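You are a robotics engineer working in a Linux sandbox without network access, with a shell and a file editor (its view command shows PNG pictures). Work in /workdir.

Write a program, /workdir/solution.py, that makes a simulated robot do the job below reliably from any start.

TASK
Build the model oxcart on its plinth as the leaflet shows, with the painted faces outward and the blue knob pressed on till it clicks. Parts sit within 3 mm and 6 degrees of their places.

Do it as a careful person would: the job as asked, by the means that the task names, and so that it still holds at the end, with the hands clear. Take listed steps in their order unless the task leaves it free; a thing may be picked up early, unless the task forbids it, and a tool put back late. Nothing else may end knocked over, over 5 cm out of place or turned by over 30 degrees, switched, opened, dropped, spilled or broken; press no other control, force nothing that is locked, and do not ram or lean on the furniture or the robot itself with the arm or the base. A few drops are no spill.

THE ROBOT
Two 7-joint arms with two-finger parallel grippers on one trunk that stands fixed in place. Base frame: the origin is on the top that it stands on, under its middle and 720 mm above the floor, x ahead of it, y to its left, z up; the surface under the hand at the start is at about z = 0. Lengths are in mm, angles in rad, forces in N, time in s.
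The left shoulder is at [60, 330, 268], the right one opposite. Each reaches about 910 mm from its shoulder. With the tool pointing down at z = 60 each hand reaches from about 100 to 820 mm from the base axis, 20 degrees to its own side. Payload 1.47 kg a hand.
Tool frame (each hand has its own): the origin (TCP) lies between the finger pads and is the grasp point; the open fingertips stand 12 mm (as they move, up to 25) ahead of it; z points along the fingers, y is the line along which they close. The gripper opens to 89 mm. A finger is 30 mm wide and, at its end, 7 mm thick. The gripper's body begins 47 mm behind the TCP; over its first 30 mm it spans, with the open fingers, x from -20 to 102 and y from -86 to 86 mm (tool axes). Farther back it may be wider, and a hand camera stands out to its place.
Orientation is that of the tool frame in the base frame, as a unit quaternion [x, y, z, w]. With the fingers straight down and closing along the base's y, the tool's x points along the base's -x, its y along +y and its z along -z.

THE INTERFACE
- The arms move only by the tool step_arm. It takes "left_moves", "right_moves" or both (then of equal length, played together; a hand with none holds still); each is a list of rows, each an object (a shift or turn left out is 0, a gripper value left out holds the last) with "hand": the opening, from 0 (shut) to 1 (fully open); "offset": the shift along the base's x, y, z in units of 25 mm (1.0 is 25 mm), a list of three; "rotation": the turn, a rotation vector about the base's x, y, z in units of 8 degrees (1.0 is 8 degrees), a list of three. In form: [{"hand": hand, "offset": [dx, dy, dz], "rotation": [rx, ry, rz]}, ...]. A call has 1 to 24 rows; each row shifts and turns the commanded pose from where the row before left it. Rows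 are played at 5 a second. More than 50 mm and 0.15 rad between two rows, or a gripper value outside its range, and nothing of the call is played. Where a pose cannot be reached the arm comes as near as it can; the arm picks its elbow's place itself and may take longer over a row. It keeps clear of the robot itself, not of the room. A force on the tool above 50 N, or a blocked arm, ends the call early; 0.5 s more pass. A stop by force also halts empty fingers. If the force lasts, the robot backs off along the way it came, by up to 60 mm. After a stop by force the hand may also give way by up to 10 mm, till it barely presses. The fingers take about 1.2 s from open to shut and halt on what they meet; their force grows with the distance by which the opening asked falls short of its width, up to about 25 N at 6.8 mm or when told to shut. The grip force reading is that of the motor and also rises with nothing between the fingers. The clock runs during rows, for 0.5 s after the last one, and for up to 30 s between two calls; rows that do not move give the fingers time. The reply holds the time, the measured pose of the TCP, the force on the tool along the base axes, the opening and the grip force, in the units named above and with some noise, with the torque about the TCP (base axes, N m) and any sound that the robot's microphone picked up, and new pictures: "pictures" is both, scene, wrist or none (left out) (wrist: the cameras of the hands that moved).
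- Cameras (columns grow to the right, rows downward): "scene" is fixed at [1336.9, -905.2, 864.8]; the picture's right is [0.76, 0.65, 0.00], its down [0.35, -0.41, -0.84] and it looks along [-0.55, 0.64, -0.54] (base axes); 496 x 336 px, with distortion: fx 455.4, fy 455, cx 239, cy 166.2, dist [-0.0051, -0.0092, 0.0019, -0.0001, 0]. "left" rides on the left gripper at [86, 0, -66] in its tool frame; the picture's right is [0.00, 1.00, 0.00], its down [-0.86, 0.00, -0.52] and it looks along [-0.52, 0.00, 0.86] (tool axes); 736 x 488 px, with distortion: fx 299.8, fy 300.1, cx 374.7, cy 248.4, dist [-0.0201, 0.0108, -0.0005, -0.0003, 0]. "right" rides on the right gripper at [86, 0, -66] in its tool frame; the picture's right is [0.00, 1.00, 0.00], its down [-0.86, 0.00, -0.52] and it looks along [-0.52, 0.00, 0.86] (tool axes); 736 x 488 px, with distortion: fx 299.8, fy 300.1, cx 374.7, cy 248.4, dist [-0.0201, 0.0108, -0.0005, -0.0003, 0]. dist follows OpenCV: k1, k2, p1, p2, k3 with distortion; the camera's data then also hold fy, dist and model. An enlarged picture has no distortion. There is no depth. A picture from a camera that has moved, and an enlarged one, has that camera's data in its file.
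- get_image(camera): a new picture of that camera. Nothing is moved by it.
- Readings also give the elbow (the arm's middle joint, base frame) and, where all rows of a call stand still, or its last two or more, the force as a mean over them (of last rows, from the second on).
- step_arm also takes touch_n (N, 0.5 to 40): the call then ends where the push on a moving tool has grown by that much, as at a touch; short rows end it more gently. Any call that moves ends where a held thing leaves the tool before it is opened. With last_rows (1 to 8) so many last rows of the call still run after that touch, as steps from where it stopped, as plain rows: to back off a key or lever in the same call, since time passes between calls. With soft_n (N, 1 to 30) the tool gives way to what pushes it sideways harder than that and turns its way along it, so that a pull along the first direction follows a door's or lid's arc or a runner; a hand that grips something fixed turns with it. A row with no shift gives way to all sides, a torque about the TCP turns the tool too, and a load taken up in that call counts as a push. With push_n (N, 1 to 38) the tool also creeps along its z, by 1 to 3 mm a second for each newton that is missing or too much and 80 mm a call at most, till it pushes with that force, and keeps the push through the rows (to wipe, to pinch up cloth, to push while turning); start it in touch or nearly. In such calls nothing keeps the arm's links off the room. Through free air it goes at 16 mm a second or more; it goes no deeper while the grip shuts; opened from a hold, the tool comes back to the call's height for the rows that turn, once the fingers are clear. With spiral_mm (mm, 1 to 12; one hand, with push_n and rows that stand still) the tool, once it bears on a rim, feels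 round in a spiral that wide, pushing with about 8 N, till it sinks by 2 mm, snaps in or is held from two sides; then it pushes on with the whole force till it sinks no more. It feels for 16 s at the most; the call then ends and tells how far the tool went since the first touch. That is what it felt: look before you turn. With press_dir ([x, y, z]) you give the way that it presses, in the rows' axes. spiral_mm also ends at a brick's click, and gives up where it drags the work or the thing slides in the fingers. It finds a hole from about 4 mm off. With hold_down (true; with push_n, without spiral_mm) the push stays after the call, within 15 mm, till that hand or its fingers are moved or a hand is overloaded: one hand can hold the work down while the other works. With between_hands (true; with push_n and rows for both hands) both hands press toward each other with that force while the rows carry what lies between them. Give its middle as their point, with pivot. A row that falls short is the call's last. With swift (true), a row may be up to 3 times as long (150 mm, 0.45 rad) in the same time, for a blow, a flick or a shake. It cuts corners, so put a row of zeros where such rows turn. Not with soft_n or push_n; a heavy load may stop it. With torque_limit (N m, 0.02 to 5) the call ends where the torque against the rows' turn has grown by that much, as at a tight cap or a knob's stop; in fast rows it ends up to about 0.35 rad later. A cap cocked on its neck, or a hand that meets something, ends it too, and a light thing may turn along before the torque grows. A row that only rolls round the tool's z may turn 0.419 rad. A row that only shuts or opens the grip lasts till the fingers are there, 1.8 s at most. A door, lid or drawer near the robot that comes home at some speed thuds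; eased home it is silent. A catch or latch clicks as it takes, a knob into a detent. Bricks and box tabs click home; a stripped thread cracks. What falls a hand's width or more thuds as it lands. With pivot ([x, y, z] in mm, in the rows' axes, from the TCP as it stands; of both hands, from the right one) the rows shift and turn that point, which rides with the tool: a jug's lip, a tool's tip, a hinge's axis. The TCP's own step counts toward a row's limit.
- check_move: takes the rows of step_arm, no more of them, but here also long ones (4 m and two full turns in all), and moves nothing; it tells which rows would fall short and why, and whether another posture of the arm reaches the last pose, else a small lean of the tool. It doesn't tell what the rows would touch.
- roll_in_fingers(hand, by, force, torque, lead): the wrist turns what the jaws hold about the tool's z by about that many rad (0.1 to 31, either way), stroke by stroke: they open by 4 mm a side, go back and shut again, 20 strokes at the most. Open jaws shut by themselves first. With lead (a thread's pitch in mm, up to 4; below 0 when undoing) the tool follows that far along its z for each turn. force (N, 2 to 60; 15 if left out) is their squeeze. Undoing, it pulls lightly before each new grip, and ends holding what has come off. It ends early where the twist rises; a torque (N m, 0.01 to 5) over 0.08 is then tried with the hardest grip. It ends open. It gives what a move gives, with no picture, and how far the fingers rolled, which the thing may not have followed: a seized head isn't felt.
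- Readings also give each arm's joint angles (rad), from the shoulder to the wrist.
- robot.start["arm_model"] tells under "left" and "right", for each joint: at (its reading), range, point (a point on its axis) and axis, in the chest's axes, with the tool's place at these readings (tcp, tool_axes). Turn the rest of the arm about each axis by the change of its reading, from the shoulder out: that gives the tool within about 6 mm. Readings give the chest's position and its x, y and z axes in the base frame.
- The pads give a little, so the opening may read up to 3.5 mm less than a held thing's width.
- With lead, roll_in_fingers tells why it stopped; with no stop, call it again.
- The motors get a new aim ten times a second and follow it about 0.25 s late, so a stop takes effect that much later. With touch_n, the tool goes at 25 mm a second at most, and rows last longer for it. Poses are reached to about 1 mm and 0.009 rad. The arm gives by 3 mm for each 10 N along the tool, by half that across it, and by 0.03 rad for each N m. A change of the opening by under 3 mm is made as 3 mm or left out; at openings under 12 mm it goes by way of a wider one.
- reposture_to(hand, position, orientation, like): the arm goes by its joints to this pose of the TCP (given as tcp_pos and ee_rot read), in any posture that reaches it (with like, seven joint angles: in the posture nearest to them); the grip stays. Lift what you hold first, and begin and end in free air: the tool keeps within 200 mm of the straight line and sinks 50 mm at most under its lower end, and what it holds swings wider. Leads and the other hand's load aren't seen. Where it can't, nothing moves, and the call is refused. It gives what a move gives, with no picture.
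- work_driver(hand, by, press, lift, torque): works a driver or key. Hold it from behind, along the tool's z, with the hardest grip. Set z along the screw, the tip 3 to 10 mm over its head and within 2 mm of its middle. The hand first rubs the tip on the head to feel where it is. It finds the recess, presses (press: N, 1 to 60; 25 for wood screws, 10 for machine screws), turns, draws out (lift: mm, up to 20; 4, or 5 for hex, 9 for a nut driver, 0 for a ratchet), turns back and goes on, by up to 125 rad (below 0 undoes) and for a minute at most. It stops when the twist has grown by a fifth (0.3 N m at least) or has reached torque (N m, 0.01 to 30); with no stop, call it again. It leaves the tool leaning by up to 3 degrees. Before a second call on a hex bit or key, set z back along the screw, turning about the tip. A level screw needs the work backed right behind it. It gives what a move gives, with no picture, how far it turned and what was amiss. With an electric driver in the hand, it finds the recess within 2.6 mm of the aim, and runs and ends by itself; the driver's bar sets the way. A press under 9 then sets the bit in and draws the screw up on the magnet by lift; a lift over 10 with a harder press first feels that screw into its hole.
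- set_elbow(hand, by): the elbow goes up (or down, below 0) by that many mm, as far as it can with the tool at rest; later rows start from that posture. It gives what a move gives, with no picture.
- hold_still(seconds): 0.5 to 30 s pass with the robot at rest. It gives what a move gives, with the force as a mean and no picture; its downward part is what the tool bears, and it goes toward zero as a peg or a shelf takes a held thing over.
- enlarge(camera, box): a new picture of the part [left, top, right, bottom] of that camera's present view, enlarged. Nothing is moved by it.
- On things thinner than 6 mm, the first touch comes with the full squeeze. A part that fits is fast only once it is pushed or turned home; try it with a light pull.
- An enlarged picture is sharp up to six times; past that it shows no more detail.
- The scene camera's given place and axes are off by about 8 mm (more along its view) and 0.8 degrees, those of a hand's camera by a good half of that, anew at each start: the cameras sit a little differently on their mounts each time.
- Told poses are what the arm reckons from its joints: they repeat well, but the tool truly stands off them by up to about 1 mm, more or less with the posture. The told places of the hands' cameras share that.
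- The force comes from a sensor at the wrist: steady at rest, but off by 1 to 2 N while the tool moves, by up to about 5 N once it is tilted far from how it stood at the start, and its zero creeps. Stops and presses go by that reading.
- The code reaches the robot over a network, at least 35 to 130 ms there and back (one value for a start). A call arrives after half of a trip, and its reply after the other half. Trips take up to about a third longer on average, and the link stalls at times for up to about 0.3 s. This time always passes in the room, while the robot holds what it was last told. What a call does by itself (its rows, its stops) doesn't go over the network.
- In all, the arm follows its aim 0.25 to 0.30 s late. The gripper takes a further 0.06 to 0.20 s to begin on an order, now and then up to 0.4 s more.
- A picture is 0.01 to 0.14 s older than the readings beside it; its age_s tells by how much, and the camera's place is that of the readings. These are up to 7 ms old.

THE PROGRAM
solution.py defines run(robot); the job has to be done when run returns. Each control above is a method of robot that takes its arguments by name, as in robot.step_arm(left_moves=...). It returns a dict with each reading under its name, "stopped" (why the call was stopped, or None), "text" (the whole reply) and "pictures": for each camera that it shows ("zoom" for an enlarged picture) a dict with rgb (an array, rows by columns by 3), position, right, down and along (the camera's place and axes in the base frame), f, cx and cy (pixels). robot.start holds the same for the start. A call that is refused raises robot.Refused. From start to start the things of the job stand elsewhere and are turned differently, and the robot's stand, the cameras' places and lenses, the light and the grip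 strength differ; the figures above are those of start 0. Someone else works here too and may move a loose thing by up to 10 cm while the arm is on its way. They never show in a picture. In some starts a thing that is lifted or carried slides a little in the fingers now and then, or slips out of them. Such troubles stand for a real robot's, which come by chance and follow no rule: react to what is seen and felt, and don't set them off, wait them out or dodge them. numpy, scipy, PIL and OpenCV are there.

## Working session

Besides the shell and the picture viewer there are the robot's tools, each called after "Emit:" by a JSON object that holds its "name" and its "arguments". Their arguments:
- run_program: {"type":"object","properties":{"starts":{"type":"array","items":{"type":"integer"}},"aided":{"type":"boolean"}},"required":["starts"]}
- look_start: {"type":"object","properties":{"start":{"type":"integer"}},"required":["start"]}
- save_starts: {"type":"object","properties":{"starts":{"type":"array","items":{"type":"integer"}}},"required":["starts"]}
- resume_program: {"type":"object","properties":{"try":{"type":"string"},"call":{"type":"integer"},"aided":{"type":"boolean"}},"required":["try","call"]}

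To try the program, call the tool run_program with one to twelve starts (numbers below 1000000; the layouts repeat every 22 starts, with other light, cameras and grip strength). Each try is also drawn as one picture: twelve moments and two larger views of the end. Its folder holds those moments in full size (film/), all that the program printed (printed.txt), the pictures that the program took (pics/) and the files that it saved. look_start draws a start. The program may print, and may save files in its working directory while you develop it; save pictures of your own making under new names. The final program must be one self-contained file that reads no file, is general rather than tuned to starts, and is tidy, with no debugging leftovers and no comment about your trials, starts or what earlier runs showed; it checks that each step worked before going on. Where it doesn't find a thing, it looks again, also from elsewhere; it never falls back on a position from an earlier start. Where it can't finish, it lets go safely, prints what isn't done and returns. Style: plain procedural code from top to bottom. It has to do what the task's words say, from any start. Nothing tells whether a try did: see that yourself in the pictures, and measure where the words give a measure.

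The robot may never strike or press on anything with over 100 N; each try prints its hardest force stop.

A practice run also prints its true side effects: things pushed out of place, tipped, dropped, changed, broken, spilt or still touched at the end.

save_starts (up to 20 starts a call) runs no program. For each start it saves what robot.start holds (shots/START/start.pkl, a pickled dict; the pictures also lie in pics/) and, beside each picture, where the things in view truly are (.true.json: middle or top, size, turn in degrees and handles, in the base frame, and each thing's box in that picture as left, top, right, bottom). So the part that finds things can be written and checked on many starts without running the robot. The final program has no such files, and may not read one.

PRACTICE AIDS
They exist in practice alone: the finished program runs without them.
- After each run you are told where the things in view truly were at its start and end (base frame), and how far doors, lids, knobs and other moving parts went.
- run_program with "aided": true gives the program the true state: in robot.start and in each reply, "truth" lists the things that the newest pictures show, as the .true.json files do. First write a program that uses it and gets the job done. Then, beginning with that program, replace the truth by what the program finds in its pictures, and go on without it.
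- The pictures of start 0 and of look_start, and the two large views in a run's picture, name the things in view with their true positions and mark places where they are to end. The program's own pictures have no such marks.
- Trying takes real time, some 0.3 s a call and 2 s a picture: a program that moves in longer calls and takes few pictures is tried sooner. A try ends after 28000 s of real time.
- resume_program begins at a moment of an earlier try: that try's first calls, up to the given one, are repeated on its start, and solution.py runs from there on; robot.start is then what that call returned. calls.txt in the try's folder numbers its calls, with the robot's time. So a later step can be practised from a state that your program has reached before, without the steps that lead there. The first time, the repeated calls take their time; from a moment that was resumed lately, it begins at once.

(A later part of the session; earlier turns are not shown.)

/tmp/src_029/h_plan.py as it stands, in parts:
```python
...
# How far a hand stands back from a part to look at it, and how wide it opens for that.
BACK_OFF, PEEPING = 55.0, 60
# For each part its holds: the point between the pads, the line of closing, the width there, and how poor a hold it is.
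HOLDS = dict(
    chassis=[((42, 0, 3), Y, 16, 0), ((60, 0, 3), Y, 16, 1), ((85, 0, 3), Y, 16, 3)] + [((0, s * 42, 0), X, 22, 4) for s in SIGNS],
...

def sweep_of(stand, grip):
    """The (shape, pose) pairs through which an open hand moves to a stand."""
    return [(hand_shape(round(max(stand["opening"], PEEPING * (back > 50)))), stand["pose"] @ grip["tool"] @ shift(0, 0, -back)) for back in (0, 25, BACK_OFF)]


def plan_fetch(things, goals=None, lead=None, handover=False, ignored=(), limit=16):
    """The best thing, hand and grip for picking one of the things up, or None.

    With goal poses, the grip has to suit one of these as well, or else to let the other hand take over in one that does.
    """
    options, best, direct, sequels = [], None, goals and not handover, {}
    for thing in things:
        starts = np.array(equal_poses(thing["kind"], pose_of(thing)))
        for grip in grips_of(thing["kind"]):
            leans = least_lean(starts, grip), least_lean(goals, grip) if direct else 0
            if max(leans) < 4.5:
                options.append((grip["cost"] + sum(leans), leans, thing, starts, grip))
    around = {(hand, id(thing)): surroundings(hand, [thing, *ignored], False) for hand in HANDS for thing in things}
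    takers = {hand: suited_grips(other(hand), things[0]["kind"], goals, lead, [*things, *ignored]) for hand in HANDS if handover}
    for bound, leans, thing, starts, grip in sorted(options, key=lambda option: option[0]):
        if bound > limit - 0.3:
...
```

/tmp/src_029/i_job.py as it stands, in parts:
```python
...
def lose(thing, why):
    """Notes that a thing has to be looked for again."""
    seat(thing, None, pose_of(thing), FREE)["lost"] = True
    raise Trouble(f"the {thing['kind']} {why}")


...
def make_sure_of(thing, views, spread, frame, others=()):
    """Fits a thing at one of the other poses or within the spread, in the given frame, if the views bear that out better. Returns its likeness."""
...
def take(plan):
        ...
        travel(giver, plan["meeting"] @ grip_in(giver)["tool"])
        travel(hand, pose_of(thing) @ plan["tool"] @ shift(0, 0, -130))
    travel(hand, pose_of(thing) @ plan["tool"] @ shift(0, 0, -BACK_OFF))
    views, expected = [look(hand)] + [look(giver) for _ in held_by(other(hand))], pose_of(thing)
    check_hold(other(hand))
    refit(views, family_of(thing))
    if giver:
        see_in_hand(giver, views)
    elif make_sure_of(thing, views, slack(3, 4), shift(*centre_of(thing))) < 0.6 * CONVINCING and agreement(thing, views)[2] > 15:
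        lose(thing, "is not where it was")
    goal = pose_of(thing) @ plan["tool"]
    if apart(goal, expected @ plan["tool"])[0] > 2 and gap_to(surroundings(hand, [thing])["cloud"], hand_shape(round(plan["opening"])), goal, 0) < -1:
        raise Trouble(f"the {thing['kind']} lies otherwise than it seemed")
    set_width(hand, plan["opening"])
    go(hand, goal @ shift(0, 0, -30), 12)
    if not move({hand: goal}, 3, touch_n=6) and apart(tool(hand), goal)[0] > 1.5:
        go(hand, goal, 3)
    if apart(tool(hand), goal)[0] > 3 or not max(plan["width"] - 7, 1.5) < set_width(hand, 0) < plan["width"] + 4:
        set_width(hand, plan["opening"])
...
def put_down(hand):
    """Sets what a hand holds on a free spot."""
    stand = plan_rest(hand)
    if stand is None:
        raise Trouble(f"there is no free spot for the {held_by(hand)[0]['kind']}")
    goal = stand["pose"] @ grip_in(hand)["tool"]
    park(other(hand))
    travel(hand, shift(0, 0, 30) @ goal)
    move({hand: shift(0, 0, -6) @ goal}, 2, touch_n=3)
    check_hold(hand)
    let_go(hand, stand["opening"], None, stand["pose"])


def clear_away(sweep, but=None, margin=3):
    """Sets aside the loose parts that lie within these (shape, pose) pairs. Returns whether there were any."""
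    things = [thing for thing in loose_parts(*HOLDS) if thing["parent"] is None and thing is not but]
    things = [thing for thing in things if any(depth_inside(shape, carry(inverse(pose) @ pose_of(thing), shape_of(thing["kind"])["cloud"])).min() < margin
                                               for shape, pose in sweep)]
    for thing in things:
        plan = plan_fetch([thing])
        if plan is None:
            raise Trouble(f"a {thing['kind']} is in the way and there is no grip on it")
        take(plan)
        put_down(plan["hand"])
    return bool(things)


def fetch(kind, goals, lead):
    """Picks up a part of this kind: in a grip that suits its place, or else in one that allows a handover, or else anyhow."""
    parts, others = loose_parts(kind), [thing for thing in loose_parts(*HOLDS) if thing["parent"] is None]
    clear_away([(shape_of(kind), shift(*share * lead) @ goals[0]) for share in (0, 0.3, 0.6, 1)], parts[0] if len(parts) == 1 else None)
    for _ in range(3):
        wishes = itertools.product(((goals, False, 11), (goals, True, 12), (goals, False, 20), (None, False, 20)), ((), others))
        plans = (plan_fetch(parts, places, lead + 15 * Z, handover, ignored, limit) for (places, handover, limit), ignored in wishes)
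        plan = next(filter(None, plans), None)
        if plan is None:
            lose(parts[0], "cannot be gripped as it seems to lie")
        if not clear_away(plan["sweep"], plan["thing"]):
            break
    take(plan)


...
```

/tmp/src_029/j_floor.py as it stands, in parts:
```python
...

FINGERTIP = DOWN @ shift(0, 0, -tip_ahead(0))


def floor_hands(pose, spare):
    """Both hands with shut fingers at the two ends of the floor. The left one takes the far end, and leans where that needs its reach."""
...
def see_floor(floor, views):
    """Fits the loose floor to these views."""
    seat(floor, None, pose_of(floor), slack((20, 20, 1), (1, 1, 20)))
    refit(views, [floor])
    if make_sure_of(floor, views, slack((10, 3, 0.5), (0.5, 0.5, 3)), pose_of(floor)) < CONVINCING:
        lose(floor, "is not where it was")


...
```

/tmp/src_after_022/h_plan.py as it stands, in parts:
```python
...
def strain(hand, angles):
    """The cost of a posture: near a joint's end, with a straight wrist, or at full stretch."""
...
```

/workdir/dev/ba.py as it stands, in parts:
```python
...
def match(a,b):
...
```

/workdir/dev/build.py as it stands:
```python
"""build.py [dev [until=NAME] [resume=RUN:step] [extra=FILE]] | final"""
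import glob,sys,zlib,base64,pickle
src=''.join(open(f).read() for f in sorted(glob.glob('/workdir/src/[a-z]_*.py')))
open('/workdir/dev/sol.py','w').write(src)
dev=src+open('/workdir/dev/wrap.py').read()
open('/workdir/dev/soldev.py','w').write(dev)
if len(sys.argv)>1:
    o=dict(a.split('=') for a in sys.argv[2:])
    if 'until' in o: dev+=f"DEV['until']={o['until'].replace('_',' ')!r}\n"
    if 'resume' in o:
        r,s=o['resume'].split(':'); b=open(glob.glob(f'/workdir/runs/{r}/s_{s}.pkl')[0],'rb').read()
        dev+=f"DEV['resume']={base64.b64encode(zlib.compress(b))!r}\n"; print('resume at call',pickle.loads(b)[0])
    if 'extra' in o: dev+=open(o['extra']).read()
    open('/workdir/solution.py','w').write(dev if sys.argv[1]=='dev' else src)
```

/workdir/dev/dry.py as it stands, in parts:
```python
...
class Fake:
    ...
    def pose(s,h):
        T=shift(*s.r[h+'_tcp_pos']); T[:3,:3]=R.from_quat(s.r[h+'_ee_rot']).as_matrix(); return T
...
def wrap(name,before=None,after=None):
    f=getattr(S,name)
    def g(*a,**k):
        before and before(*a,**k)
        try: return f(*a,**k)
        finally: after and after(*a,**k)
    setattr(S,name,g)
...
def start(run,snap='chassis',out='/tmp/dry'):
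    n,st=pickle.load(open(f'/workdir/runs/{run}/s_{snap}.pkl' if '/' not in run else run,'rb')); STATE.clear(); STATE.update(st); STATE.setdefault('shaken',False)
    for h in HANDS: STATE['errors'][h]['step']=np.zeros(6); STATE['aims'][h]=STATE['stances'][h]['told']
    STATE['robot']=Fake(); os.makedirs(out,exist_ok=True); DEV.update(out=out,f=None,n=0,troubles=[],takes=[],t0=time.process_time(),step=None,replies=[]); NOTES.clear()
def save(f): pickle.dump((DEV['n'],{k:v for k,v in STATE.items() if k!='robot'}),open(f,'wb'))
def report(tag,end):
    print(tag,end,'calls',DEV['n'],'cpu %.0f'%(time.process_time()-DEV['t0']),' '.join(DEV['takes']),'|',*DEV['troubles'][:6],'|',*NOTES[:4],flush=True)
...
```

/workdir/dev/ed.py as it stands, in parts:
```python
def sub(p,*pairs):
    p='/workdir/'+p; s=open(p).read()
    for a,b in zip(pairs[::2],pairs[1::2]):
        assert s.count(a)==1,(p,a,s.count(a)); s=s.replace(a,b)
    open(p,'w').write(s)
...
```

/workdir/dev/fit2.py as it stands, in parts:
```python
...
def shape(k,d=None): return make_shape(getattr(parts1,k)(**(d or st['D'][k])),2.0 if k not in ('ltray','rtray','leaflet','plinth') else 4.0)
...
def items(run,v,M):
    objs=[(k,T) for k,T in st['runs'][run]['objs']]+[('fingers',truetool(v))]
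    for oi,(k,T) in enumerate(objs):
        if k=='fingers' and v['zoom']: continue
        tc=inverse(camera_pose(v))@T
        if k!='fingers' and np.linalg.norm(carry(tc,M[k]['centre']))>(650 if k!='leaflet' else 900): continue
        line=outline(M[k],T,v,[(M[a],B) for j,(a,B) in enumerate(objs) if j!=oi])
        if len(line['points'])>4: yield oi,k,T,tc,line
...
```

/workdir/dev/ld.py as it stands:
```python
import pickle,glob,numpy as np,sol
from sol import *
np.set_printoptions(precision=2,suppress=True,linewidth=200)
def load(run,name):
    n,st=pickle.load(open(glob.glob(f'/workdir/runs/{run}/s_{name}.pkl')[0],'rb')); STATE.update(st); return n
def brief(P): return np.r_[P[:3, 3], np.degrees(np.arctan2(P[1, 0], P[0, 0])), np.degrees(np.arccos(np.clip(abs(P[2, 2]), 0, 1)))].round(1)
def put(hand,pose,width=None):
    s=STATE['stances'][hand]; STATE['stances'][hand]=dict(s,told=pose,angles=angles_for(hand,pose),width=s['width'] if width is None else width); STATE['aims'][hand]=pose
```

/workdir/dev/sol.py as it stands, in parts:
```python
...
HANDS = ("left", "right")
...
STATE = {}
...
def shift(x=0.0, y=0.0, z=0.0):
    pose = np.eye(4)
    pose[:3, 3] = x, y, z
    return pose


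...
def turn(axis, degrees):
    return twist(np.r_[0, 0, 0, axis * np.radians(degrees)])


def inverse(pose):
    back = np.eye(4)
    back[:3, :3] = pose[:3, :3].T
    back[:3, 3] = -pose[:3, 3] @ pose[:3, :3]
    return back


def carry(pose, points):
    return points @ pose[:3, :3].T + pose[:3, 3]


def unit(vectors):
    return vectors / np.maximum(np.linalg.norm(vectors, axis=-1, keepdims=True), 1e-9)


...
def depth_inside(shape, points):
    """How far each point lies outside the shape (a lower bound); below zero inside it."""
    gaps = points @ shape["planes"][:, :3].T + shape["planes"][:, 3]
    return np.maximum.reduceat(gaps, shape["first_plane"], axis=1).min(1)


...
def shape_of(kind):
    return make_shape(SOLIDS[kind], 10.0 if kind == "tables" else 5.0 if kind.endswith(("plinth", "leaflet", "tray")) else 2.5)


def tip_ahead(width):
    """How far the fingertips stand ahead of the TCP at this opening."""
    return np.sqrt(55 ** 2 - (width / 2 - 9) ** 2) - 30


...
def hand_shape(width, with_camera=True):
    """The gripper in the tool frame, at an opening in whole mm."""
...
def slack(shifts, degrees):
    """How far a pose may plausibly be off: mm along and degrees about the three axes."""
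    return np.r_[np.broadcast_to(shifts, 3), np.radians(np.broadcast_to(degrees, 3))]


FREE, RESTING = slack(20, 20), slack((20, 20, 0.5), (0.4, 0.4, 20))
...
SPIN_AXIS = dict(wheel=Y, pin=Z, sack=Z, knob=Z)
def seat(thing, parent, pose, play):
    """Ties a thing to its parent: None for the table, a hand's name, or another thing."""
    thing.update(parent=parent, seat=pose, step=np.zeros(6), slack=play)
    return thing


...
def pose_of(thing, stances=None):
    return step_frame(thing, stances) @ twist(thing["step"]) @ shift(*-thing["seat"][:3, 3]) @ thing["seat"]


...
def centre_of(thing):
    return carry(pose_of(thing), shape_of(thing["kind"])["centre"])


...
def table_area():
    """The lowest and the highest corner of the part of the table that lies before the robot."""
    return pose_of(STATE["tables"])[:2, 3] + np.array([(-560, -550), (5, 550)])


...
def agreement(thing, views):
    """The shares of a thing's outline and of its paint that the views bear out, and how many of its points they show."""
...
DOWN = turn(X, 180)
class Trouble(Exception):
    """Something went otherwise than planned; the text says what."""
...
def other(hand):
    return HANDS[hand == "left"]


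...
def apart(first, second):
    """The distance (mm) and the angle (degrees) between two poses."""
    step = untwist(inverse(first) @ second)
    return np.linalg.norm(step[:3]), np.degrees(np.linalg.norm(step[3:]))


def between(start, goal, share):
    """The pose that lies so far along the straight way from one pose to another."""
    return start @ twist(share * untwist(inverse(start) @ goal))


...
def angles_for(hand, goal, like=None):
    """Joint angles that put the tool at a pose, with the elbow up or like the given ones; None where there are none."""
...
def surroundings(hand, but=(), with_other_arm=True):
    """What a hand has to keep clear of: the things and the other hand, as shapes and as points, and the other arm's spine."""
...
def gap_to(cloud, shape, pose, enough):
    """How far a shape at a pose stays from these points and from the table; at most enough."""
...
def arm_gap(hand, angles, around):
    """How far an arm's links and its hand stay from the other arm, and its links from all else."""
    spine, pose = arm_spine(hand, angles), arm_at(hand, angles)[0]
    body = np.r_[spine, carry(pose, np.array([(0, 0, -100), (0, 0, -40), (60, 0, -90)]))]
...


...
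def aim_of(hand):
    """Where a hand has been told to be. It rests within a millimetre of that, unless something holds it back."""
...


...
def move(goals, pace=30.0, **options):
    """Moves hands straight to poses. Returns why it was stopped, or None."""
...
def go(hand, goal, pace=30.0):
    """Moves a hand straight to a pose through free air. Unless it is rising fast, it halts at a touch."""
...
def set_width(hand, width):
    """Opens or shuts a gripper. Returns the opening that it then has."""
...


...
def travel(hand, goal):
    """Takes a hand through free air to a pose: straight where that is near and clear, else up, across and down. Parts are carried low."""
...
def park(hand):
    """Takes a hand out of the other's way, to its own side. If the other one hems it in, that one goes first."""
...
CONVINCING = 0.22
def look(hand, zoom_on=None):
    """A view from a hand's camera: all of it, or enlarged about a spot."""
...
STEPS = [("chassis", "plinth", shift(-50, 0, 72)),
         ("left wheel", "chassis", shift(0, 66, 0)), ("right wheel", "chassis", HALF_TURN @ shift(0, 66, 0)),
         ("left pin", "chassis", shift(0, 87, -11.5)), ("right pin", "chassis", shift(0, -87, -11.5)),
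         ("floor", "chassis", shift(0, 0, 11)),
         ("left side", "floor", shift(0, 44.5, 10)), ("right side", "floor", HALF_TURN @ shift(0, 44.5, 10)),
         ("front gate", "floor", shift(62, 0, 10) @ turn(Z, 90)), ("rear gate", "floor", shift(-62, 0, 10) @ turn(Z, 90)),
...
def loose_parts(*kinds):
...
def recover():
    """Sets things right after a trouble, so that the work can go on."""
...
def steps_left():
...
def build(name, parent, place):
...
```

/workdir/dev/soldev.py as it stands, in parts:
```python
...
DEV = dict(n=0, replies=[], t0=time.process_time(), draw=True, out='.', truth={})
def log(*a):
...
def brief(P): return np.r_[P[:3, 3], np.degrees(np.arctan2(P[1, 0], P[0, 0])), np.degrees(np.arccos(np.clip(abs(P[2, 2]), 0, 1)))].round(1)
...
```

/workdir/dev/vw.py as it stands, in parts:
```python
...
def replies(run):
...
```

View /tmp/m.png

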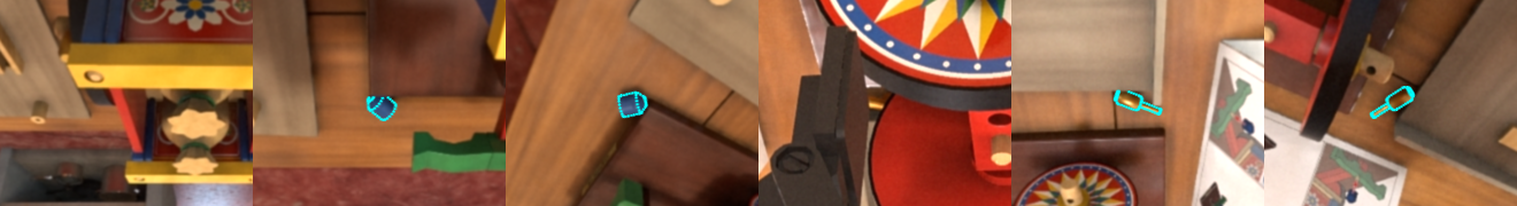

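```bash
cd /workdir/dev; cat > /tmp/e.py <<'E'
from ed import *
sub('src/j_floor.py','''FINGERTIP = DOWN @ shift(0, 0, -tip_ahead(0))


''','','''        park(other(hand))
        set_width(hand, 0)
        travel(hand, shift(0, 0, 45) @ press)
        see_floor(floor, [look(hand)])
        go(hand, shift(0, 0, 4) @ press, 12)
        move({hand: shift(0, 0, -4) @ press}, 1, touch_n=3)
        move({hand: shift(0, 0, -3 - attempt) @ aim_of(hand)})
        move({hand: way @ aim_of(hand)}, 3)
        go(hand, shift(0, 0, 48) @ aim_of(hand), 15)
''','''        point_at(hand, press)
        see_floor(floor, [look(hand)])
        drag(hand, press, 3 + attempt, way)
''')
sub('src/h_plan.py','''BACK_OFF, PEEPING = 55.0, 60
''','''BACK_OFF, PEEPING = 55.0, 60
FINGERTIP = DOWN @ shift(0, 0, -tip_ahead(0))
''')
s=open('/workdir/src/h_plan.py').read()
open('/workdir/src/h_plan.py','w').write(s+'''

def plan_drag(thing):
    """A hand, its pose with shut fingers on a part's top, and a shift that draws the part into more room; or None."""
    shape, pose, shut, (low, high) = shape_of(thing["kind"]), pose_of(thing), hand_shape(0), table_area()
    skin, around = carry(pose, shape["skin"][:150, :3]), surroundings("left", [thing], False)["cloud"]
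    higher = around[(around[:, 2] > skin[:, 2].min() + 2.5) & (np.linalg.norm(around - skin[0], axis=1) < 250)]
    tops, options = skin[shape["skin"][:150, 3:6] @ pose[2, :3] > 0.85], []
    for heading in range(0, 360, 15):
        way = shift(*turn(Z, heading)[:3, 0] * (25 if thing["kind"] in SPIN_AXIS else 40))
        there = carry(way, skin)[:40, :2]
        if (there > low + 25).all() and (there < high - 25).all() and all(
                depth_inside(shape, carry(inverse(between(np.eye(4), way, share) @ pose), higher)).min(initial=9) > 0 for share in (0.3, 0.6, 1)):
            room = cdist(there, higher[:, :2]).min(1, initial=60).mean()
            for top, aside, ahead, facing in itertools.product(tops[:12], (0, 20, -20, 40, -40), (0, 25, 45), (0, 180)):
                cost = abs(aside) / 8 + ahead / 5 + np.linalg.norm((top - skin.mean(0))[:2]) / 6 - top[2] - room + STATE["dice"].normal(0, 2)
                options.append((cost, top, turn(Z, heading) @ turn(X, aside) @ turn(Y, ahead) @ turn(Z, facing) @ FINGERTIP, way))
    for _, top, leaning, way in sorted(options, key=lambda option: option[0])[:2500]:
        corners = carry(leaning, shut["corners"])
        press = shift(*top - corners[corners[:, 2] < corners[:, 2].min() + 1].mean(0)) @ leaning
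        stops = [ahead @ press @ shift(0, 0, -back) for ahead in (np.eye(4), way) for back in (0, 20, 45)]
        for hand in sorted(HANDS, reverse=bool(top[1] < 0)) if all(gap_to(around, shut, at, 1.5) == 1.5 for at in stops) else ():
            postures = [angles_for(hand, at) for at in stops[::2]]
            if max(strain(hand, angles) for angles in postures) < 2 and arm_gap(hand, postures[0], surroundings(hand, [thing], False)) > 15:
                return hand, press, way
    return None
''')
sub('src/i_job.py','''def clear_away(''','''def point_at(hand, press):
    """Brings a shut hand to stand a little short of a pose."""
    park(other(hand))
    set_width(hand, 0)
    travel(hand, press @ shift(0, 0, -45))


def drag(hand, press, depth, way):
    """Feels for a thing's top with the fingertips at about this pose, presses so much deeper and draws the thing along by a shift."""
    go(hand, shift(0, 0, 4) @ press, 12)
    move({hand: shift(0, 0, -4) @ press}, 1, touch_n=3)
    move({hand: shift(0, 0, -depth) @ aim_of(hand)})
    move({hand: way @ aim_of(hand)}, 3)
    go(hand, aim_of(hand) @ shift(0, 0, -48), 15)


def draw_out(thing):
    """Drags a part that leaves the fingers no room away from its neighbours. It then has to be looked for again."""
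    plan = plan_drag(thing)
    if plan:
        hand, press, way = plan
        point_at(hand, press)
        drag(hand, press, 1.5, way)
    lose(thing, "cannot be gripped where it lies")


def clear_away(''','''            raise Trouble(f"a {thing['kind']} is in the way and there is no grip on it")
''','''            draw_out(thing)
''','''    for _ in range(3):
        wishes''','''    for _ in range(3):
        if plan_fetch(parts, ignored=others, limit=20) is None:
            draw_out(parts[0])
        wishes''','''        plan = next(filter(None, plans), None)
        if plan is None:
            lose(parts[0], "cannot be gripped as it seems to lie")
''','''        plan = next(filter(None, plans))
''')
E
PYTHONPATH=. python /tmp/e.py; python build.py
cat > t33.py <<'E'
from dry import *
import itertools
_drag=S.drag
def drag(hand,press,depth,way):
    DEV['loose']=True; _drag(hand,press,depth,way); DEV['loose']=False
    t=DEV['dragged']; rolls=t['kind'] in SPIN_AXIS and abs(pose_of(t)[:3,:3]@SPIN_AXIS[t['kind']]@unit(way[:3,3]))<0.6
    seat(t,None,shift(*way[:3,3]*(0.5 if rolls else 0.9))@pose_of(t),FREE); DEV['takes'].append(f"drag{hand[0]}{way[:2,3].round()}{brief(press)[4]:.0f}")
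S.drag=drag; wrap('draw_out',lambda t:DEV.update(dragged=t))
for c in sys.argv[1:]:
    if ':' in c: start(*c.split(':'),out='/tmp/x'+c[-2:])
    else: start(f'/tmp/drop/{c}/s.pkl',out='/tmp/x'+c)
    step=steps_left()[0]; end='FAIL'
    for attempt in range(6):
        try:
            S.recover(); S.build(*step); end='OK'; break
        except Trouble as e: pass
    DEV['troubles']=[x.split(':')[1][:16] for x in DEV['troubles']]
    report(f'{c} {step[0]}',end)
E
(./py t33.py 029_start2:t1045 5 7 11 > /tmp/a0.txt 2>&1 &); timeout 570 ./py t33.py 029_start5:t419 20 22 > /tmp/a1.txt 2>&1; cat /tmp/a0.txt /tmp/a1.txt
```

```text
029_start2:t1045 knob OK calls 39 cpu 59 dragr[24. -6.]40 knob:r9 | knob cannot be g |
5 left side OK calls 57 cpu 26 dragl[10. 39.]0 side:l8 side>r2 | side cannot be g | HIT left side left call 26 gap -4.0 at [ 384.6   46.9   97.7 -116.4   30. ]
7 front gate OK calls 56 cpu 39 dragl[ 0. 40.]0 gate:l5 gate>r1 | gate cannot be g |
11 front bar OK calls 63 cpu 62 dragr[-20. -35.]46 dragr[ 20. -35.]25 bar:r2 bar>l1 | bar cannot be gr bar cannot be gr |
029_start5:t419 right pin OK calls 58 cpu 239 dragr[-24.   6.]0 pin:r10 pin:r10 | pin cannot be gr put pin rip was found in |
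20 left side FAIL calls 50 cpu 25 dragl[ -0. -40.]0 dragl[ 0. 40.]0 dragl[ -0. -40.]0 dragl[ 0. 40.]0 dragl[ -0. -40.]0 dragl[ 0. 40.]0 | side cannot be g side cannot be g side cannot be g side cannot be g side cannot be g side cannot be g |
22 front gate OK calls 66 cpu 68 dragr[28. 28.]0 dragl[35. 20.]0 gate:l9 gate>r0 | gate cannot be g gate cannot be g |
```

```bash
cd /workdir/dev; grep -n "def plan_drag\|def draw_out\|def drag\|def point_at" ../src/*.py; cat > /tmp/q.py <<'E'
from dry import *
start('/tmp/drop/20/s.pkl',out='/tmp/x20'); t=loose_parts('side')[0]; P=pose_of(STATE['built']['plinth'])
print(brief(P),brief(pose_of(t)),centre_of(t),pose_of(t)[2,:3],[(o['kind'],centre_of(o).round()) for o in STATE['things'] if np.linalg.norm(centre_of(o)-centre_of(t))<200])
E
./py /tmp/q.py; grep -n "HIT" -B8 /tmp/x5/log.txt | cut -c1-200 | head -30
```

```text
../src/h_plan.py:233:def plan_drag(thing):
../src/i_job.py:153:def point_at(hand, press):
../src/i_job.py:160:def drag(hand, press, depth, way):
../src/i_job.py:169:def draw_out(thing):
../src/j_floor.py:28:def drag_floor(floor):
[476.4 -11.3   0.    3.5   0. ] [376.1  24.2  19.5  96.8  90. ] [346.35  20.66  22.11] [ 0. -1.  0.] [('tables', array([323.,  57., 190.])), ('chassis', array([515.,  -9.,  85.])), ('wheel', array([422.,  52.,  72.])), ('wheel', array([431., -81.,  72.])), ('floor', array([426., -14.,  89.])), ('side', array([346.,  21.,  22.])), ('plinth', array([476., -11.,  37.])), ('leaflet', array([223.,  28., 130.])), ('pin', array([421.,  72.,  81.])), ('pin', array([ 432., -101.,   81.]))]
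24-   20 step3 touch_n=12 l[ 391.3   60.3   57.1 -116.4   30. ] w58.3 F[0 0 0] 
25-   21 step11 touch_n=6 l[ 384.6   46.9   31.2 -116.4   30. ] w58.3 F[0 0 0] 
26-   22 step1 l[ 384.6   46.9   31.2 -116.4   30. ] w50.6 F[0 0 0] 
27-   23 hold l[ 384.6   46.9   31.2 -116.4   30. ] w50.6 F[0 0 0] 
28-   24 step7 touch_n=12 l[ 384.6   46.9   71.2 -116.4   30. ] w50.6 F[0 0 0] 
29- take side HANDOVER right [ 348.9   32.6   59.5 -116.4   90. ] tool [389.1 -20.8  59.5  63.6  90. ] cost 1.75 open 21.6 cpu 25
30-   25 step1 r[ 330. -480.  300.   90.    0.] w60.0 F[0 0 0] 
31-   26 hold r[ 330. -480.  300.   90.    0.] w60.0 F[0 0 0] 
32:  NOTE HIT left side left call 26 gap -4.0 at [ 384.6   46.9   97.7 -116.4   30. ]
```

```bash
cd /workdir/dev; cat > /tmp/e.py <<'E'
from ed import *
sub('src/h_plan.py','''def sweep_of(''','''def lies_under_cart(thing):
    """Whether a part lies on the ground where lifting it would knock the cart."""
    lifted = [inverse(shift(0, 0, rise) @ pose_of(thing)) for rise in (15, 30, 45) if centre_of(thing)[2] < 40]
    return any(depth_inside(shape_of(thing["kind"]), carry(back @ pose_of(part), shape_of(part["kind"])["cloud"])).min() < -1
               for back in lifted for part in STATE["built"].values())


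def sweep_of(''','''    for thing in things:
        starts = np.array(''','''    for thing in itertools.filterfalse(lies_under_cart, things):
        starts = np.array(''','''    for heading in range(0, 360, 15):
        way = shift(*turn(Z, heading)[:3, 0] * (25 if thing["kind"] in SPIN_AXIS else 40))
''','''    for heading, length in itertools.product(range(0, 360, 15), (25,) if thing["kind"] in SPIN_AXIS else (40, 90)):
        way = shift(*length * turn(Z, heading)[:3, 0])
''','for share in (0.3, 0.6, 1)):\n            room','for share in np.linspace(0.2, 1, 5)):\n            room',
'''        stops = [ahead @ press @ shift(0, 0, -back) for ahead in (np.eye(4), way) for back in (0, 20, 45)]
''','''        stops = [between(np.eye(4), way, share) @ press @ shift(0, 0, -back) for share in (0, 0.5, 1) for back in (0, 20, 45)]
''')
sub('src/i_job.py','''    elif make_sure_of(thing, views, slack(3, 4), shift(*centre_of(thing))) < 0.6 * CONVINCING and agreement(thing, views)[2] > 15:
        lose(thing, "is not where it was")
''','''    else:
        borne_out = make_sure_of(thing, views, slack(3, 4), shift(*centre_of(thing))) - 0.01 * max(apart(pose_of(thing), expected)[0] - 5, 0)
        if borne_out < 0.6 * CONVINCING and agreement(thing, views)[2] > 15:
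            lose(thing, "is not where it was")
''')
E
PYTHONPATH=. python /tmp/e.py; python build.py
(./py t33.py 5 7 11 > /tmp/a0.txt 2>&1 &); timeout 570 ./py t33.py 20 22 029_start2:t1045 > /tmp/a1.txt 2>&1; cat /tmp/a0.txt /tmp/a1.txt
```

```text
5 left side OK calls 56 cpu 28 dragl[23. 87.]0 side:l7 side>r2 | side cannot be g |
7 front gate OK calls 57 cpu 28 dragl[ 0. 90.]20 gate:l5 gate>r1 | gate cannot be g |
11 front bar OK calls 57 cpu 46 dragr[ -0. -90.]48 bar:r2 bar>l1 bar>l1 | bar cannot be gr | HIT front bar right call 26 gap -5.1 at [ 661.8 -155.1  121.7  -46.1   15. ] HIT front bar right call 27 gap -5.2 at [ 661.8 -155.1  135.1  -46.1   15. ]
20 left side OK calls 78 cpu 39 dragl[ -0. -90.]20 dragl[ 20. -35.]20 dragr[-39.  10.]0 side:r10 side>l2 | side cannot be g side cannot be g side cannot be g |
22 front gate OK calls 73 cpu 94 dragr[64. 64.]0 gate:l11 gate:l10 gate>r0 | gate cannot be g put gate rip was found in |
029_start2:t1045 knob OK calls 39 cpu 54 dragr[24. -6.]40 knob:r9 | knob cannot be g |
```

```bash
cd /workdir/dev; grep -v hold /tmp/x11/log.txt | cut -c1-170 | sed -n 12,42p; cat > /tmp/q.py <<'E'
from dry import *
start('/tmp/drop/11/s.pkl',out='/tmp/x20'); t=loose_parts('bar')[0]; P=pose_of(STATE['built']['plinth'])
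print(brief(P),brief(pose_of(t)),[(o['kind'],centre_of(o).round()) for o in STATE['things'] if np.linalg.norm(centre_of(o)-(660,-155,50))<170])
E
./py /tmp/q.py
```

```text
 TROUBLE 12 the bar cannot be gripped where it lies
== front bar call 13 cpu 22
 take bar  right [ 645.1 -129.4   22.5 -136.1   90. ] tool [ 661.8 -155.1   41.7  -46.1   15. ] cost 1.65 open 29.5 cpu 33
   14 step1 r[ 695.  -216.8   85.9   71.1   48.4] w60.0 F[0 0 0] 
   16 step2 r[ 695.  -216.8  137.    71.1   48.4] w60.0 F[0 0 0] 
   17 repo r[ 671.7 -165.4  124.1  -46.1   15. ] w60.0 F[0 0 0] 
   18 step1 touch_n=12 r[ 671.7 -165.4   94.9  -46.1   15. ] w60.0 F[0 0 0] 
   19 step1 r[ 671.7 -165.4   94.9  -46.1   15. ] w29.5 F[0 0 0] 
   21 step3 touch_n=12 r[ 667.2 -160.7   70.7  -46.1   15. ] w29.5 F[0 0 0] 
   22 step10 touch_n=6 r[ 661.8 -155.1   41.7  -46.1   15. ] w29.5 F[0 0 0] 
   23 step1 r[ 661.8 -155.1   41.7  -46.1   15. ] w10.8 F[0 0 0] 
   25 step7 touch_n=12 r[ 661.8 -155.1   81.7  -46.1   15. ] w10.8 F[0 0 0] 
 take bar HANDOVER left [ 645.1 -129.4   62.5  -36.5   90. ] tool [ 607.6 -127.1   62.5  -31.1   90. ] cost 1.17 open 30 cpu 35
 TROUBLE 25 there is no clear way for the right hand
  NOTE HIT front bar right call 26 gap -5.1 at [ 661.8 -155.1  121.7  -46.1   15. ]
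   27 step4 touch_n=12 r[ 661.8 -155.1  121.7  -46.1   15. ] w10.8 F[0 0 0] 
== front bar call 27 cpu 43
 take bar HANDOVER left [ 645.1 -129.4  102.5  -44.    90. ] tool [ 607.6 -127.1  102.5  -31.1   90. ] cost 1.17 open 30 cpu 45
  NOTE HIT front bar right call 27 gap -5.2 at [ 661.8 -155.1  135.1  -46.1   15. ]
  NOTE HIT front bar right call 27 gap -5.6 at [ 661.8 -155.1  175.   -46.1   15. ]
   28 step24 r[572.7 -17.9 252.8  55.4  20.1] w10.8 F[0 0 0] 
   29 step22 r[468.  143.4 215.5 177.5  29.7] w10.8 F[0 0 0] 
   30 step1 touch_n=12 r[468.  143.4 215.5 177.5  29.7] w10.8 F[0 0 0] 
   31 repo l[ 497.5  281.2  262.3 -161.7   56.4] w60.0 F[0 0 0] 
   32 step3 touch_n=12 l[ 509.2  219.8  220.8 -161.7   56.4] w60.0 F[0 0 0] 
   33 step1 l[ 509.2  219.8  220.8 -161.7   56.4] w30.0 F[0 0 0] 
   35 step3 touch_n=12 l[ 513.1  199.4  207.  -161.7   56.4] w30.0 F[0 0 0] 
   36 step10 touch_n=6 l[ 517.8  174.8  190.4 -161.7   56.4] w30.0 F[0 0 0] 
   37 step1 l[ 517.8  174.8  190.4 -161.7   56.4] w15.3 F[0 0 0] 
   39 step1 r[468.  143.4 215.5 177.5  29.7] w23.5 F[0 0 0] 
   41 step11 touch_n=12 r[477.6  79.6 328.4 177.5  29.7] w23.5 F[0 0 0] 
[511.8 -64.7   0.  179.8   0.2] [ 645.1  -48.4   22.5 -136.1   90. ] [('wheel', array([ 562., -132.,   72.])), ('floor', array([562., -65.,  89.])), ('side', array([ 562., -107.,  123.])), ('gate', array([624., -65., 122.])), ('bar', array([641., -52.,  23.])), ('sack', array([590., -65., 131.])), ('pin', array([ 561., -152.,   81.]))]
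```

```bash
cd /workdir/dev; sed -i 's/for rise in (15, 30, 45) if centre_of/for rise in (15, 30, 45, 60) if centre_of/' ../src/h_plan.py; python build.py; cat > /tmp/q.py <<'E'
from ld import *
import os
names=['chassis']+[s[0].replace(' ','_') for s in STEPS[1:]]+['press','end']
for d in sorted(glob.glob('/workdir/runs/02[89]_*')):
    run=os.path.basename(d); last=None; out=[]
    for i,n in enumerate(names):
        if not os.path.exists(f'{d}/s_{n}.pkl'): continue
        load(run,n); P=pose_of(STATE['built']['plinth'])
        if last is not None and apart(last[1],P)[0]>2.5: out.append(f"{last[0]}:{(P-last[1])[:2,3].round()} {apart(last[1],P)[1]:.1f}deg")
        last=n,P
    if out: print(run,*out)
E
./py /tmp/q.py
```

```text
028_start46 rear_gate:[15. -2.] 0.6deg front_sack:[-14.   2.] 0.5deg yoke:[15. -0.] 0.5deg
028_start50 knob:[-3.  1.] 0.6deg
029_start0 front_sack:[17. -1.] 0.2deg rear_sack:[-17.   1.] 0.2deg yoke:[17.  0.] 0.7deg
029_start15 right_wheel:[13.  3.] 0.8deg left_pin:[-13.  -3.] 0.8deg front_sack:[18.  3.] 0.6deg rear_sack:[-18.  -3.] 0.5deg rear_bar:[18.  3.] 0.5deg
```

```bash
cd /workdir/dev; grep "^==\|  fit\|confirm\|TROUBLE\|after" ../runs/028_start46/log.txt | sed -n '/== front gate/,/== rear sack/p' | cut -c1-210; cat > /tmp/q.py <<'E'
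from ld import *
for n in ('rear_gate','front_sack','rear_sack','yoke','knob','end'):
    load('028_start46',n); B=STATE['built']; print(n,brief(pose_of(B['plinth'])),B['plinth']['step'],B['plinth']['slack'],brief(pose_of(B['chassis'])),B['chassis']['step'][:3])
E
./py /tmp/q.py
```

```text
== front gate call 459 cpu 163
  fit [465] body_tray[-0.3 -0.1  0.  -0.1  0.1  0. ][  0.97   0.85 381.  ] gate[-0.1 -0.1 -0.4 -0.2 -0.3 -0.1][  0.97   0.86 114.  ]
  fit [478, 480] plinth[-0.6 -0.3  0.  -0.1 -0.   0.1][  0.95   0.68 196.  ] gate[-1.9 -0.7  0.3 -0.1 -0.2 -0.1][  0.8    0.63 198.  ]
  fit [483, 485] plinth[ 0.1  0.1 -0.  -0.  -0.  -0. ][  0.97   0.66 194.  ] gate[ 0.   0.   0.2  0.1  0.  -0. ][  0.82   0.62 198.  ]
  after [-0.1  0.4  0.  -0.2  0.1  0.1] left 0.1
  fit [499, 501] plinth[ 0.1 -0.2 -0.   0.1  0.1  0. ][  0.94   0.7  163.  ] gate[2.9 2.9 0.2 3.7 0.3 0.1][ 0.77  0.62 97.  ]
 confirm front gate [ 2.8  -1.15 -0.2   0.12 -3.07  0.81] [-0.03 -0.17 -0.2  -0.03 -0.1   0.53] [  0.84   0.63 114.  ]
== rear gate call 501 cpu 169
  fit [507] body_tray[ 0.6 -0.2  0.  -0.  -0.   0.1][  0.94   0.86 360.  ] gate[ 0.2 -0.1 -0.   0.2 -0.3  0.1][  0.97   0.84 114.  ]
  fit [522, 524] plinth[ 0.1 -0.3 -0.  -0.  -0.  -0.1][  0.96   0.69 142.  ] gate[-1.7 -0.5  1.3  0.1 -0.2 -0.2][  0.63   0.62 198.  ]
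  fit [527, 529] plinth[ 0.2  0.  -0.  -0.  -0.   0. ][  0.96   0.7  126.  ] gate[-0.4 -0.2 -0.3 -0.2  0.8 -0.1][  0.95   0.64 196.  ]
  after [ 0.7 -0.  -0.   0.2 -0.  -0.1] left -0.8
  fit [541, 543] plinth[ 0.1  0.1  0.   0.  -0.  -0. ][  0.96   0.69 127.  ] gate[-0.2  0.1  0.8 -0.   0.1 -0.1][  0.93   0.5  114.  ]
 confirm rear gate [ 0.16  0.75 -0.11  0.16 -0.2   0.02] [ 0.1   0.26 -0.07 -0.04 -0.14 -0.02] [  0.92   0.5  116.  ]
== front sack call 543 cpu 177
  fit [551] sack[ 1.5  0.5 -0.1  0.3 -0.1  0. ][  0.89   0.83 132.  ]
  fit [564, 566] plinth[ 0.3  0.5  0.   0.1 -0.1 -0.1][ 0.97  0.58 93.  ] sack[-1.  -0.7  0.4 -0.1  0.3 -0. ][  0.93   0.89 181.  ]
  fit [569, 571] plinth[-0.1 -0.  -0.  -0.   0.   0. ][ 0.96  0.66 64.  ] sack[ 0.1  0.1 -0.  -0.1  0.  -0. ][  0.92   0.89 189.  ]
  after [ 0.3 -0.9 -0.  -0.1  0.1  0.1] left -0.5
  fit [586, 588] plinth[-0.  -0.1 -0.  -0.   0.   0. ][ 0.95  0.53 83.  ] sack[-0.2 -0.5  0.3 -0.7  0.2  0. ][  0.84   0.72 221.  ]
 confirm front sack [-0.09 -1.06 -0.25 -0.62  0.18  0.  ] [ 0.18 -0.69 -0.06 -0.17 -0.05  0.  ] [  0.85   0.71 222.  ]
== rear sack call 588 cpu 184
rear_gate [482.1 -69.5  -0.   -0.2   0.1] [-3.69 -8.81 -0.03  0.    0.    0.09] [50.   50.    0.1   0.01  0.01  0.87] [432.2 -69.5  71.9  -0.4   0.3] [ 0.06 -0.08 -0.18]
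front_sack [496.6 -71.5  -0.   -0.8   0.2] [ 10.84 -10.81  -0.02  -0.     0.     0.08] [50.   50.    0.1   0.01  0.01  0.87] [447.1 -70.6  71.9  -0.7   0.2] [ 0.26  0.11 -0.2 ]
rear_sack [482.7 -69.3  -0.   -0.4   0.2] [-3.1  -8.55 -0.02  0.    0.    0.09] [50.   50.    0.1   0.01  0.01  0.87] [432.8 -69.2  71.9  -0.5   0.4] [ 0.04 -0.05 -0.16]
yoke [482.4 -70.2  -0.   -0.4   0.1] [-3.33 -9.54 -0.    0.    0.    0.09] [50.   50.    0.1   0.01  0.01  0.87] [432.6 -70.   72.1  -0.4   0.3] [-0.01 -0.08 -0.01]
knob [497.  -70.6  -0.   -0.9   0.3] [11.23 -9.87 -0.    0.    0.    0.08] [50.   50.    0.1   0.01  0.01  0.87] [447.4 -69.8  72.3  -0.7   0.5] [ 0.04 -0.    0.01]
end [496.6 -71.6  -0.   -0.8   0.2] [ 10.79 -10.87  -0.03  -0.     0.     0.08] [50.   50.    0.1   0.01  0.01  0.87] [447.  -70.8  71.9  -0.8   0.2] [ 0.18  0.01 -0.18]
```

```bash
cd /workdir/dev; sed -n '/== yoke/,/== press/p' ../runs/028_start46/log.txt | grep -v hold | sed -E 's/ +/ /g' | cut -c1-175 | sed -n 8,75p
```

```text
 725 step3 touch_n=12 l[321.5 419.8 65.8 16.1 0.2] w33.2 F[0.9 0.6 1.8] 
 726 step11 touch_n=6 l[321.4 420.5 36.7 16.1 0.2] w33.2 F[0.9 0.8 1.9] 
 727 step1 l[321.4 420.4 36.7 16.1 0.2] w16.0 F[0.8 0.9 1.9] 
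 729 step7 touch_n=12 l[321.1 420.5 77. 16.1 0.2] w16.0 F[0.9 0.8 1.4] 
 730 step24 l[472.5 163.1 84.9 -39.6 0.3] w16.0 F[1. 0.8 1.5] 
 731 step24 l[610.5 -70.9 163.3 -90.4 0.2] w16.0 F[0.7 0.8 1.6] 
 732 step1 touch_n=12 l[610.7 -70.7 158.1 -90.3 0.2] w16.0 F[1.1 1. 1.9] 
 733 repo r[ 456.3 -71.2 306.5 -179.9 34.9] w88.7 F[ 0.1 -0.7 -0.3] 
 fit [735, 737] plinth[-0.2 0.5 0. 0.2 0.1 0.1][ 0.92 0.7 103. ] yoke[-0.8 -1.7 -0.8 0.1 0.3 -0.2][ 0.98 0.9 309. ]
 738 step3 touch_n=12 l[610.9 -70.4 139.8 -90.4 0.3] w16.0 F[0.7 0.5 1.5] 
 fit [740, 742] plinth[ 0.2 -0. -0. -0. -0. -0.1][ 0.91 0.68 98. ] yoke[ 0.1 0. -0.1 0. -0.2 -0. ][ 0.98 0.87 309. ]
 743 step1 touch_n=12 l[610.8 -70.2 140.1 -90.4 0.3] w16.0 F[0.8 1.1 1.7] 
 745 step1 touch_n=12 l[610.8 -70.2 140.1 -90.4 0.3] w16.0 F[0.6 0.8 1.7] 
 747 step1 touch_n=12 l[609.8 -70.4 139.9 -90.4 0.3] w16.0 F[1.1 0.8 1.7] 
 before [-0.4 -2.2 -0. -0.1 -0.1 0.2]
 749 step20 touch_n=4 l[609.4 -70. 134.2 -90.4 0.3] w16.0 F[0.9 0.8 1.5] TOUCH
 751 step1 push_n=8 spiral_mm=3 l[600.9 -66.1 111. -91.1 0.7] w16.0 F[1.9 0.6 8.2] 
 after [3.8 6.7 0. 0.7 0.4 0.9] left 0.0
 752 step5 touch_n=12 l[597.3 -64.2 129.8 -91.3 0.3] w16.0 F[ 1.5 -1.1 -1.3] 
 753 step6 touch_n=12 l[607.7 -69.7 164.2 -90.5 0.2] w17.7 F[-1.5 1. -8.2] 
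 754 step3 touch_n=12 l[609.9 -69.9 141.8 -90.4 0.3] w16.8 F[1.1 1. 1.4] 
 fit [756, 758] plinth[ 0.3 -0.2 -0. -0.1 -0.1 -0.3][ 0.64 0.63 97. ] yoke[ 0.1 0.1 -2.1 -0.3 -1. 0.3][ 0.96 0.89 310. ]
 fit [756, 758] plinth[ 0.7 -0.2 0.1 -0. -0.1 0. ][ 0.65 0.63 100. ] yoke[ 0. -0. -0. -0.1 -0.1 -0.1][ 0.94 0.89 309. ]
 759 step1 touch_n=12 l[614.8 -69.7 142.9 -90.3 1.5] w16.8 F[0.9 0.9 1.6] 
 761 step1 touch_n=12 l[614.3 -70.9 143.2 -90.3 1.5] w16.8 F[1. 0.9 1.7] 
 before [ 0.5 -0.4 -0. -0.4 0. -0.3]
 763 step20 touch_n=4 l[613.9 -71. 137.3 -90.3 1.5] w16.8 F[0.9 0.6 2.5] TOUCH
 765 step1 push_n=8 spiral_mm=3 l[604.7 -72.5 124.8 -90.1 0.5] w16.3 F[-0.8 1.6 8.5] stopped in row 1 (left hand): it sank and bears again, or is held from two sides; the comm
 766 step11 touch_n=4 l[604.6 -72.6 124.8 -90.1 0.5] w16.3 F[0.3 1. 2.4] TOUCH
 768 step11 touch_n=4 l[604.6 -72.6 124.8 -90.1 0.5] w16.3 F[-0.3 0.9 2.3] TOUCH
 770 step11 touch_n=4 l[604.8 -72.6 125. -90.1 0.9] w16.3 F[0.2 0.9 2.1] TOUCH
 after [-1.2 9. 0. 0.2 0.2 -0.4] left 11.9
 772 step3 touch_n=12 l[604.7 -72.2 142.6 -90.1 0.9] w16.3 F[0.9 0.7 1.3] 
 773 step2 touch_n=12 l[613.9 -70.4 142.6 -90.8 1.7] w16.3 F[0.9 0.9 1.3] 
 fit [775, 777] plinth[-0.2 -0.2 0. 0. 0.1 -0.1][ 0.67 0.65 100. ] yoke[ 0.2 -0.2 -0.5 0. 0.1 -0. ][ 0.98 0.87 312. ]
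 fit [775, 777] plinth[ 0.9 -0.4 0.2 -0.3 0. 0.2][ 0.67 0.65 103. ] yoke[-0.1 0. 0.2 0. -0. 0. ][ 0.98 0.88 315. ]
 778 step1 touch_n=12 l[618.5 -71.3 141.5 -91.4 1.6] w16.3 F[0.9 0.5 1.5] 
 780 step1 touch_n=12 l[618.6 -70.8 142. -91.3 1.6] w16.3 F[1. 0.7 1.6] 
 782 step1 touch_n=12 l[618.8 -71.9 141.9 -91.3 1.6] w16.3 F[0.9 0.6 1.5] 
 784 step1 touch_n=12 l[619.7 -71.8 141.7 -91.3 1.6] w16.3 F[0.8 0.8 1.5] 
 786 step1 touch_n=12 l[619.5 -70.4 141.7 -91.3 1.6] w16.3 F[0.8 0.6 1.5] 
 before [ 0.6 -0.2 -0. -0.7 -0.1 0.4]
 788 step20 touch_n=4 l[619.4 -70.5 137.7 -91.3 1.6] w16.3 F[0.6 0.9 2.8] TOUCH
 790 step1 push_n=8 spiral_mm=3 l[623.3 -72.1 112.6 -91.1 0.5] w16.0 F[-0. 1.2 7.8] stopped in row 1 (left hand): it sank and bears again, or is held from two sides; the comma
 after [-1. -4. -0. 0.5 -0. 0.3] left -0.9
 791 step6 touch_n=12 l[623.1 -72.4 143.6 -91.1 0.6] w16.0 F[0.7 0.8 1.3] 
 792 step1 touch_n=12 l[618.7 -71.4 143.2 -90.6 0.9] w16.0 F[0.9 0.9 1.7] 
 fit [794, 796] plinth[ 1.3 -0.1 -0. 0.1 0. 0.1][ 0.73 0.68 103. ] yoke[-0.1 0.1 0.6 -0. 0.8 -0.2][ 0.99 0.85 312. ]
 fit [794, 796] plinth[ 0.1 0.1 -0.3 -0.2 -0.3 0.1][ 0.92 0.72 108. ] yoke[-0. 0. -0.1 0. -0. 0. ][ 0.99 0.85 320. ]
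 797 step1 touch_n=12 l[623.5 -72.5 140.9 -90.7 0.6] w16.0 F[0.4 0.7 1.5] 
 before [-0.2 0.1 0. -0. -0.1 0.1]
 799 step20 touch_n=4 l[623.4 -72.6 135.9 -90.7 0.6] w16.0 F[0.6 0.8 1.8] TOUCH
 801 step1 push_n=8 spiral_mm=3 l[624.3 -71.9 112.5 -92.4 0.3] w16.0 F[1.6 0.9 8.8] 
 after [ 0.4 -0.8 -0. 0.5 -0. 1.8] left -0.2
 802 step1 l[624.3 -71.8 112.6 -92.4 0.3] w33.7 F[0.8 0.9 2. ] 
 804 step6 touch_n=12 l[623.1 -73.2 161.2 -91.7 0.8] w33.7 F[0.9 0.9 1.8] 
 805 step3 touch_n=12 l[624. -72.5 190.5 -90.6 0.4] w33.7 F[1. 0.7 1.6] 
 806 step1 l[624.1 -72.4 191. -90.6 0.3] w60.4 F[1. 0.9 1.7] 
 fit [809, 811] plinth[ 0.3 0. -0. -0.1 0. -0.3][ 0.9 0.7 116. ] yoke[-0.2 0.1 0.1 -0.1 -0.1 0.1][ 0.99 0.93 319. ]
 confirm yoke [ 0.48 -0.55 0.41 -0.12 -0.73 -1.84] [ 0.31 -0.42 0.29 0.07 -0.04 -1.54] [ 0.99 0.93 321. ]
== knob call 811 cpu 234
 take knob right [ 692.1 -297.7 -0.9 -105.9 0.7] tool [ 691.8 -297.8 29.1 74.1 0.7] cost 1.01 open 36.2 cpu 242
 812 repo l[329.9 479.8 300.3 -89.8 0.2] w60.4 F[1.3 1.2 1.7] 
 813 step1 r[457. -70.7 306.7 180. 35. ] w60.0 F[ 0. -0.8 -0.1] 
 815 repo r[ 691.1 -297.1 121.3 74.2 0.6] w60.0 F[ 0.4 0.2 -0.1] 
 816 step2 touch_n=12 r[ 691. -298.3 84.3 74.2 0.5] w60.0 F[ 0.4 0.5 -0.3] 
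 fit [818] knob[ 0.5 0.1 1.1 -1. -0.4 -0. ][ 0.91 0.88 32. ]
 819 step1 r[ 691. -298.3 84.1 74.2 0.5] w36.0 F[ 0.4 0.6 -0.3] 
```

```bash
cd /workdir/dev; cat > /tmp/k.py <<'E'
import glob,re,numpy as np,collections
out=collections.defaultdict(list)
for f in sorted(glob.glob('/workdir/runs/02[4-9]*/log.txt')):
    L=open(f).read().split('\n'); step=''; last=None
    for i,l in enumerate(L):
        if l.startswith('== '): step=l[3:].split(' call')[0].split()[-1]
        m=re.match(r'   (\d+) (\w+).*? [lr]\[(.*?)\] w',l)
        if l.startswith('  before'): out[step+' n'].append(1)
        if m:
            p=np.array(m[3].split(),float)
            if 'spiral' in l:
                a=next(x for x in L[i:] if x.startswith('  after') or 'TROUBLE' in x)
                out[step].append(f"{np.linalg.norm((p-last)[:2]):.0f}{'s' if 'stopped' in l else ''}/{float(a.split('left')[1]) if 'left ' in a and 'after' in a else -9:.0f}")
            last=p
for k,v in out.items():
    if not k.endswith(' n'): print(k,len(out[k+' n']),len(v),*v)
E
python /tmp/k.py; cat > /tmp/k2.py <<'E'
from vw import *
d,n0,reps=replies('028_start46')
for n in (751,765,790,801):
    r=reps[n-n0-1][1]; print(n,r['clock']-reps[n-n0-2][1]['clock'],[l for l in r['text'].split('\n') if not l.startswith(('left_','right_','chest','clock'))])
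E
./py /tmp/k2.py
```

```text
chassis 37 3 0s/-0 1/-6 1s/-1
pin 71 5 2/-2 1s/-1 2/-3 8s/-7 4s/-3
side 73 8 1s/1 1/4 3s/0 8/-0 1/-1 2/-1 3/-1 1/-1
bar 64 7 3/-0 0/0 29/-28 1/-1 9s/-6 2s/1 9s/-6
yoke 46 26 1s/1 1s/0 0s/-6 1s/1 1s/1 2s/1 1s/1 1s/1 9/0 9s/12 4s/-1 1/-0 0s/1 1s/-1 1s/1 2/-1 1s/1 9/0 3s/1 1s/1 5/-0 1s/0 1s/0 1s/0 2s/1 1s/1
knob 28 15 1s/2 2s/-0 0s/1 4/0 0s/1 1s/2 0s/1 0s/2 0/-0 5s/1 2/0 1s/1 3s/4 1s/-0 3s/1
gate 101 3 6s/-6 8s/44 1/23
751 11.399999999999864 ["left joints allow a turn about the tool's z of: [2.443, -4.189]", 'the left tool went since the first touch: [-8.6, 4.4, -0.1]']
765 10.099999999999909 ["left joints allow a turn about the tool's z of: [2.443, -4.189]", 'the left tool went since the first touch: [-9.4, -1.3, -12.5]', 'stopped in row 1 (left hand): it sank and bears again, or is held from two sides; the commanded pose is now the measured one']
790 9.299999999999955 ["left joints allow a turn about the tool's z of: [2.269, -4.014]", 'the left tool went since the first touch: [3.7, -1.4, -25.1]', 'stopped in row 1 (left hand): it sank and bears again, or is held from two sides; the commanded pose is now the measured one']
801 18.700000000000045 ["left joints allow a turn about the tool's z of: [2.269, -3.491]", 'the left tool went since the first touch: [0.5, 0.6, -0.5]']
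```

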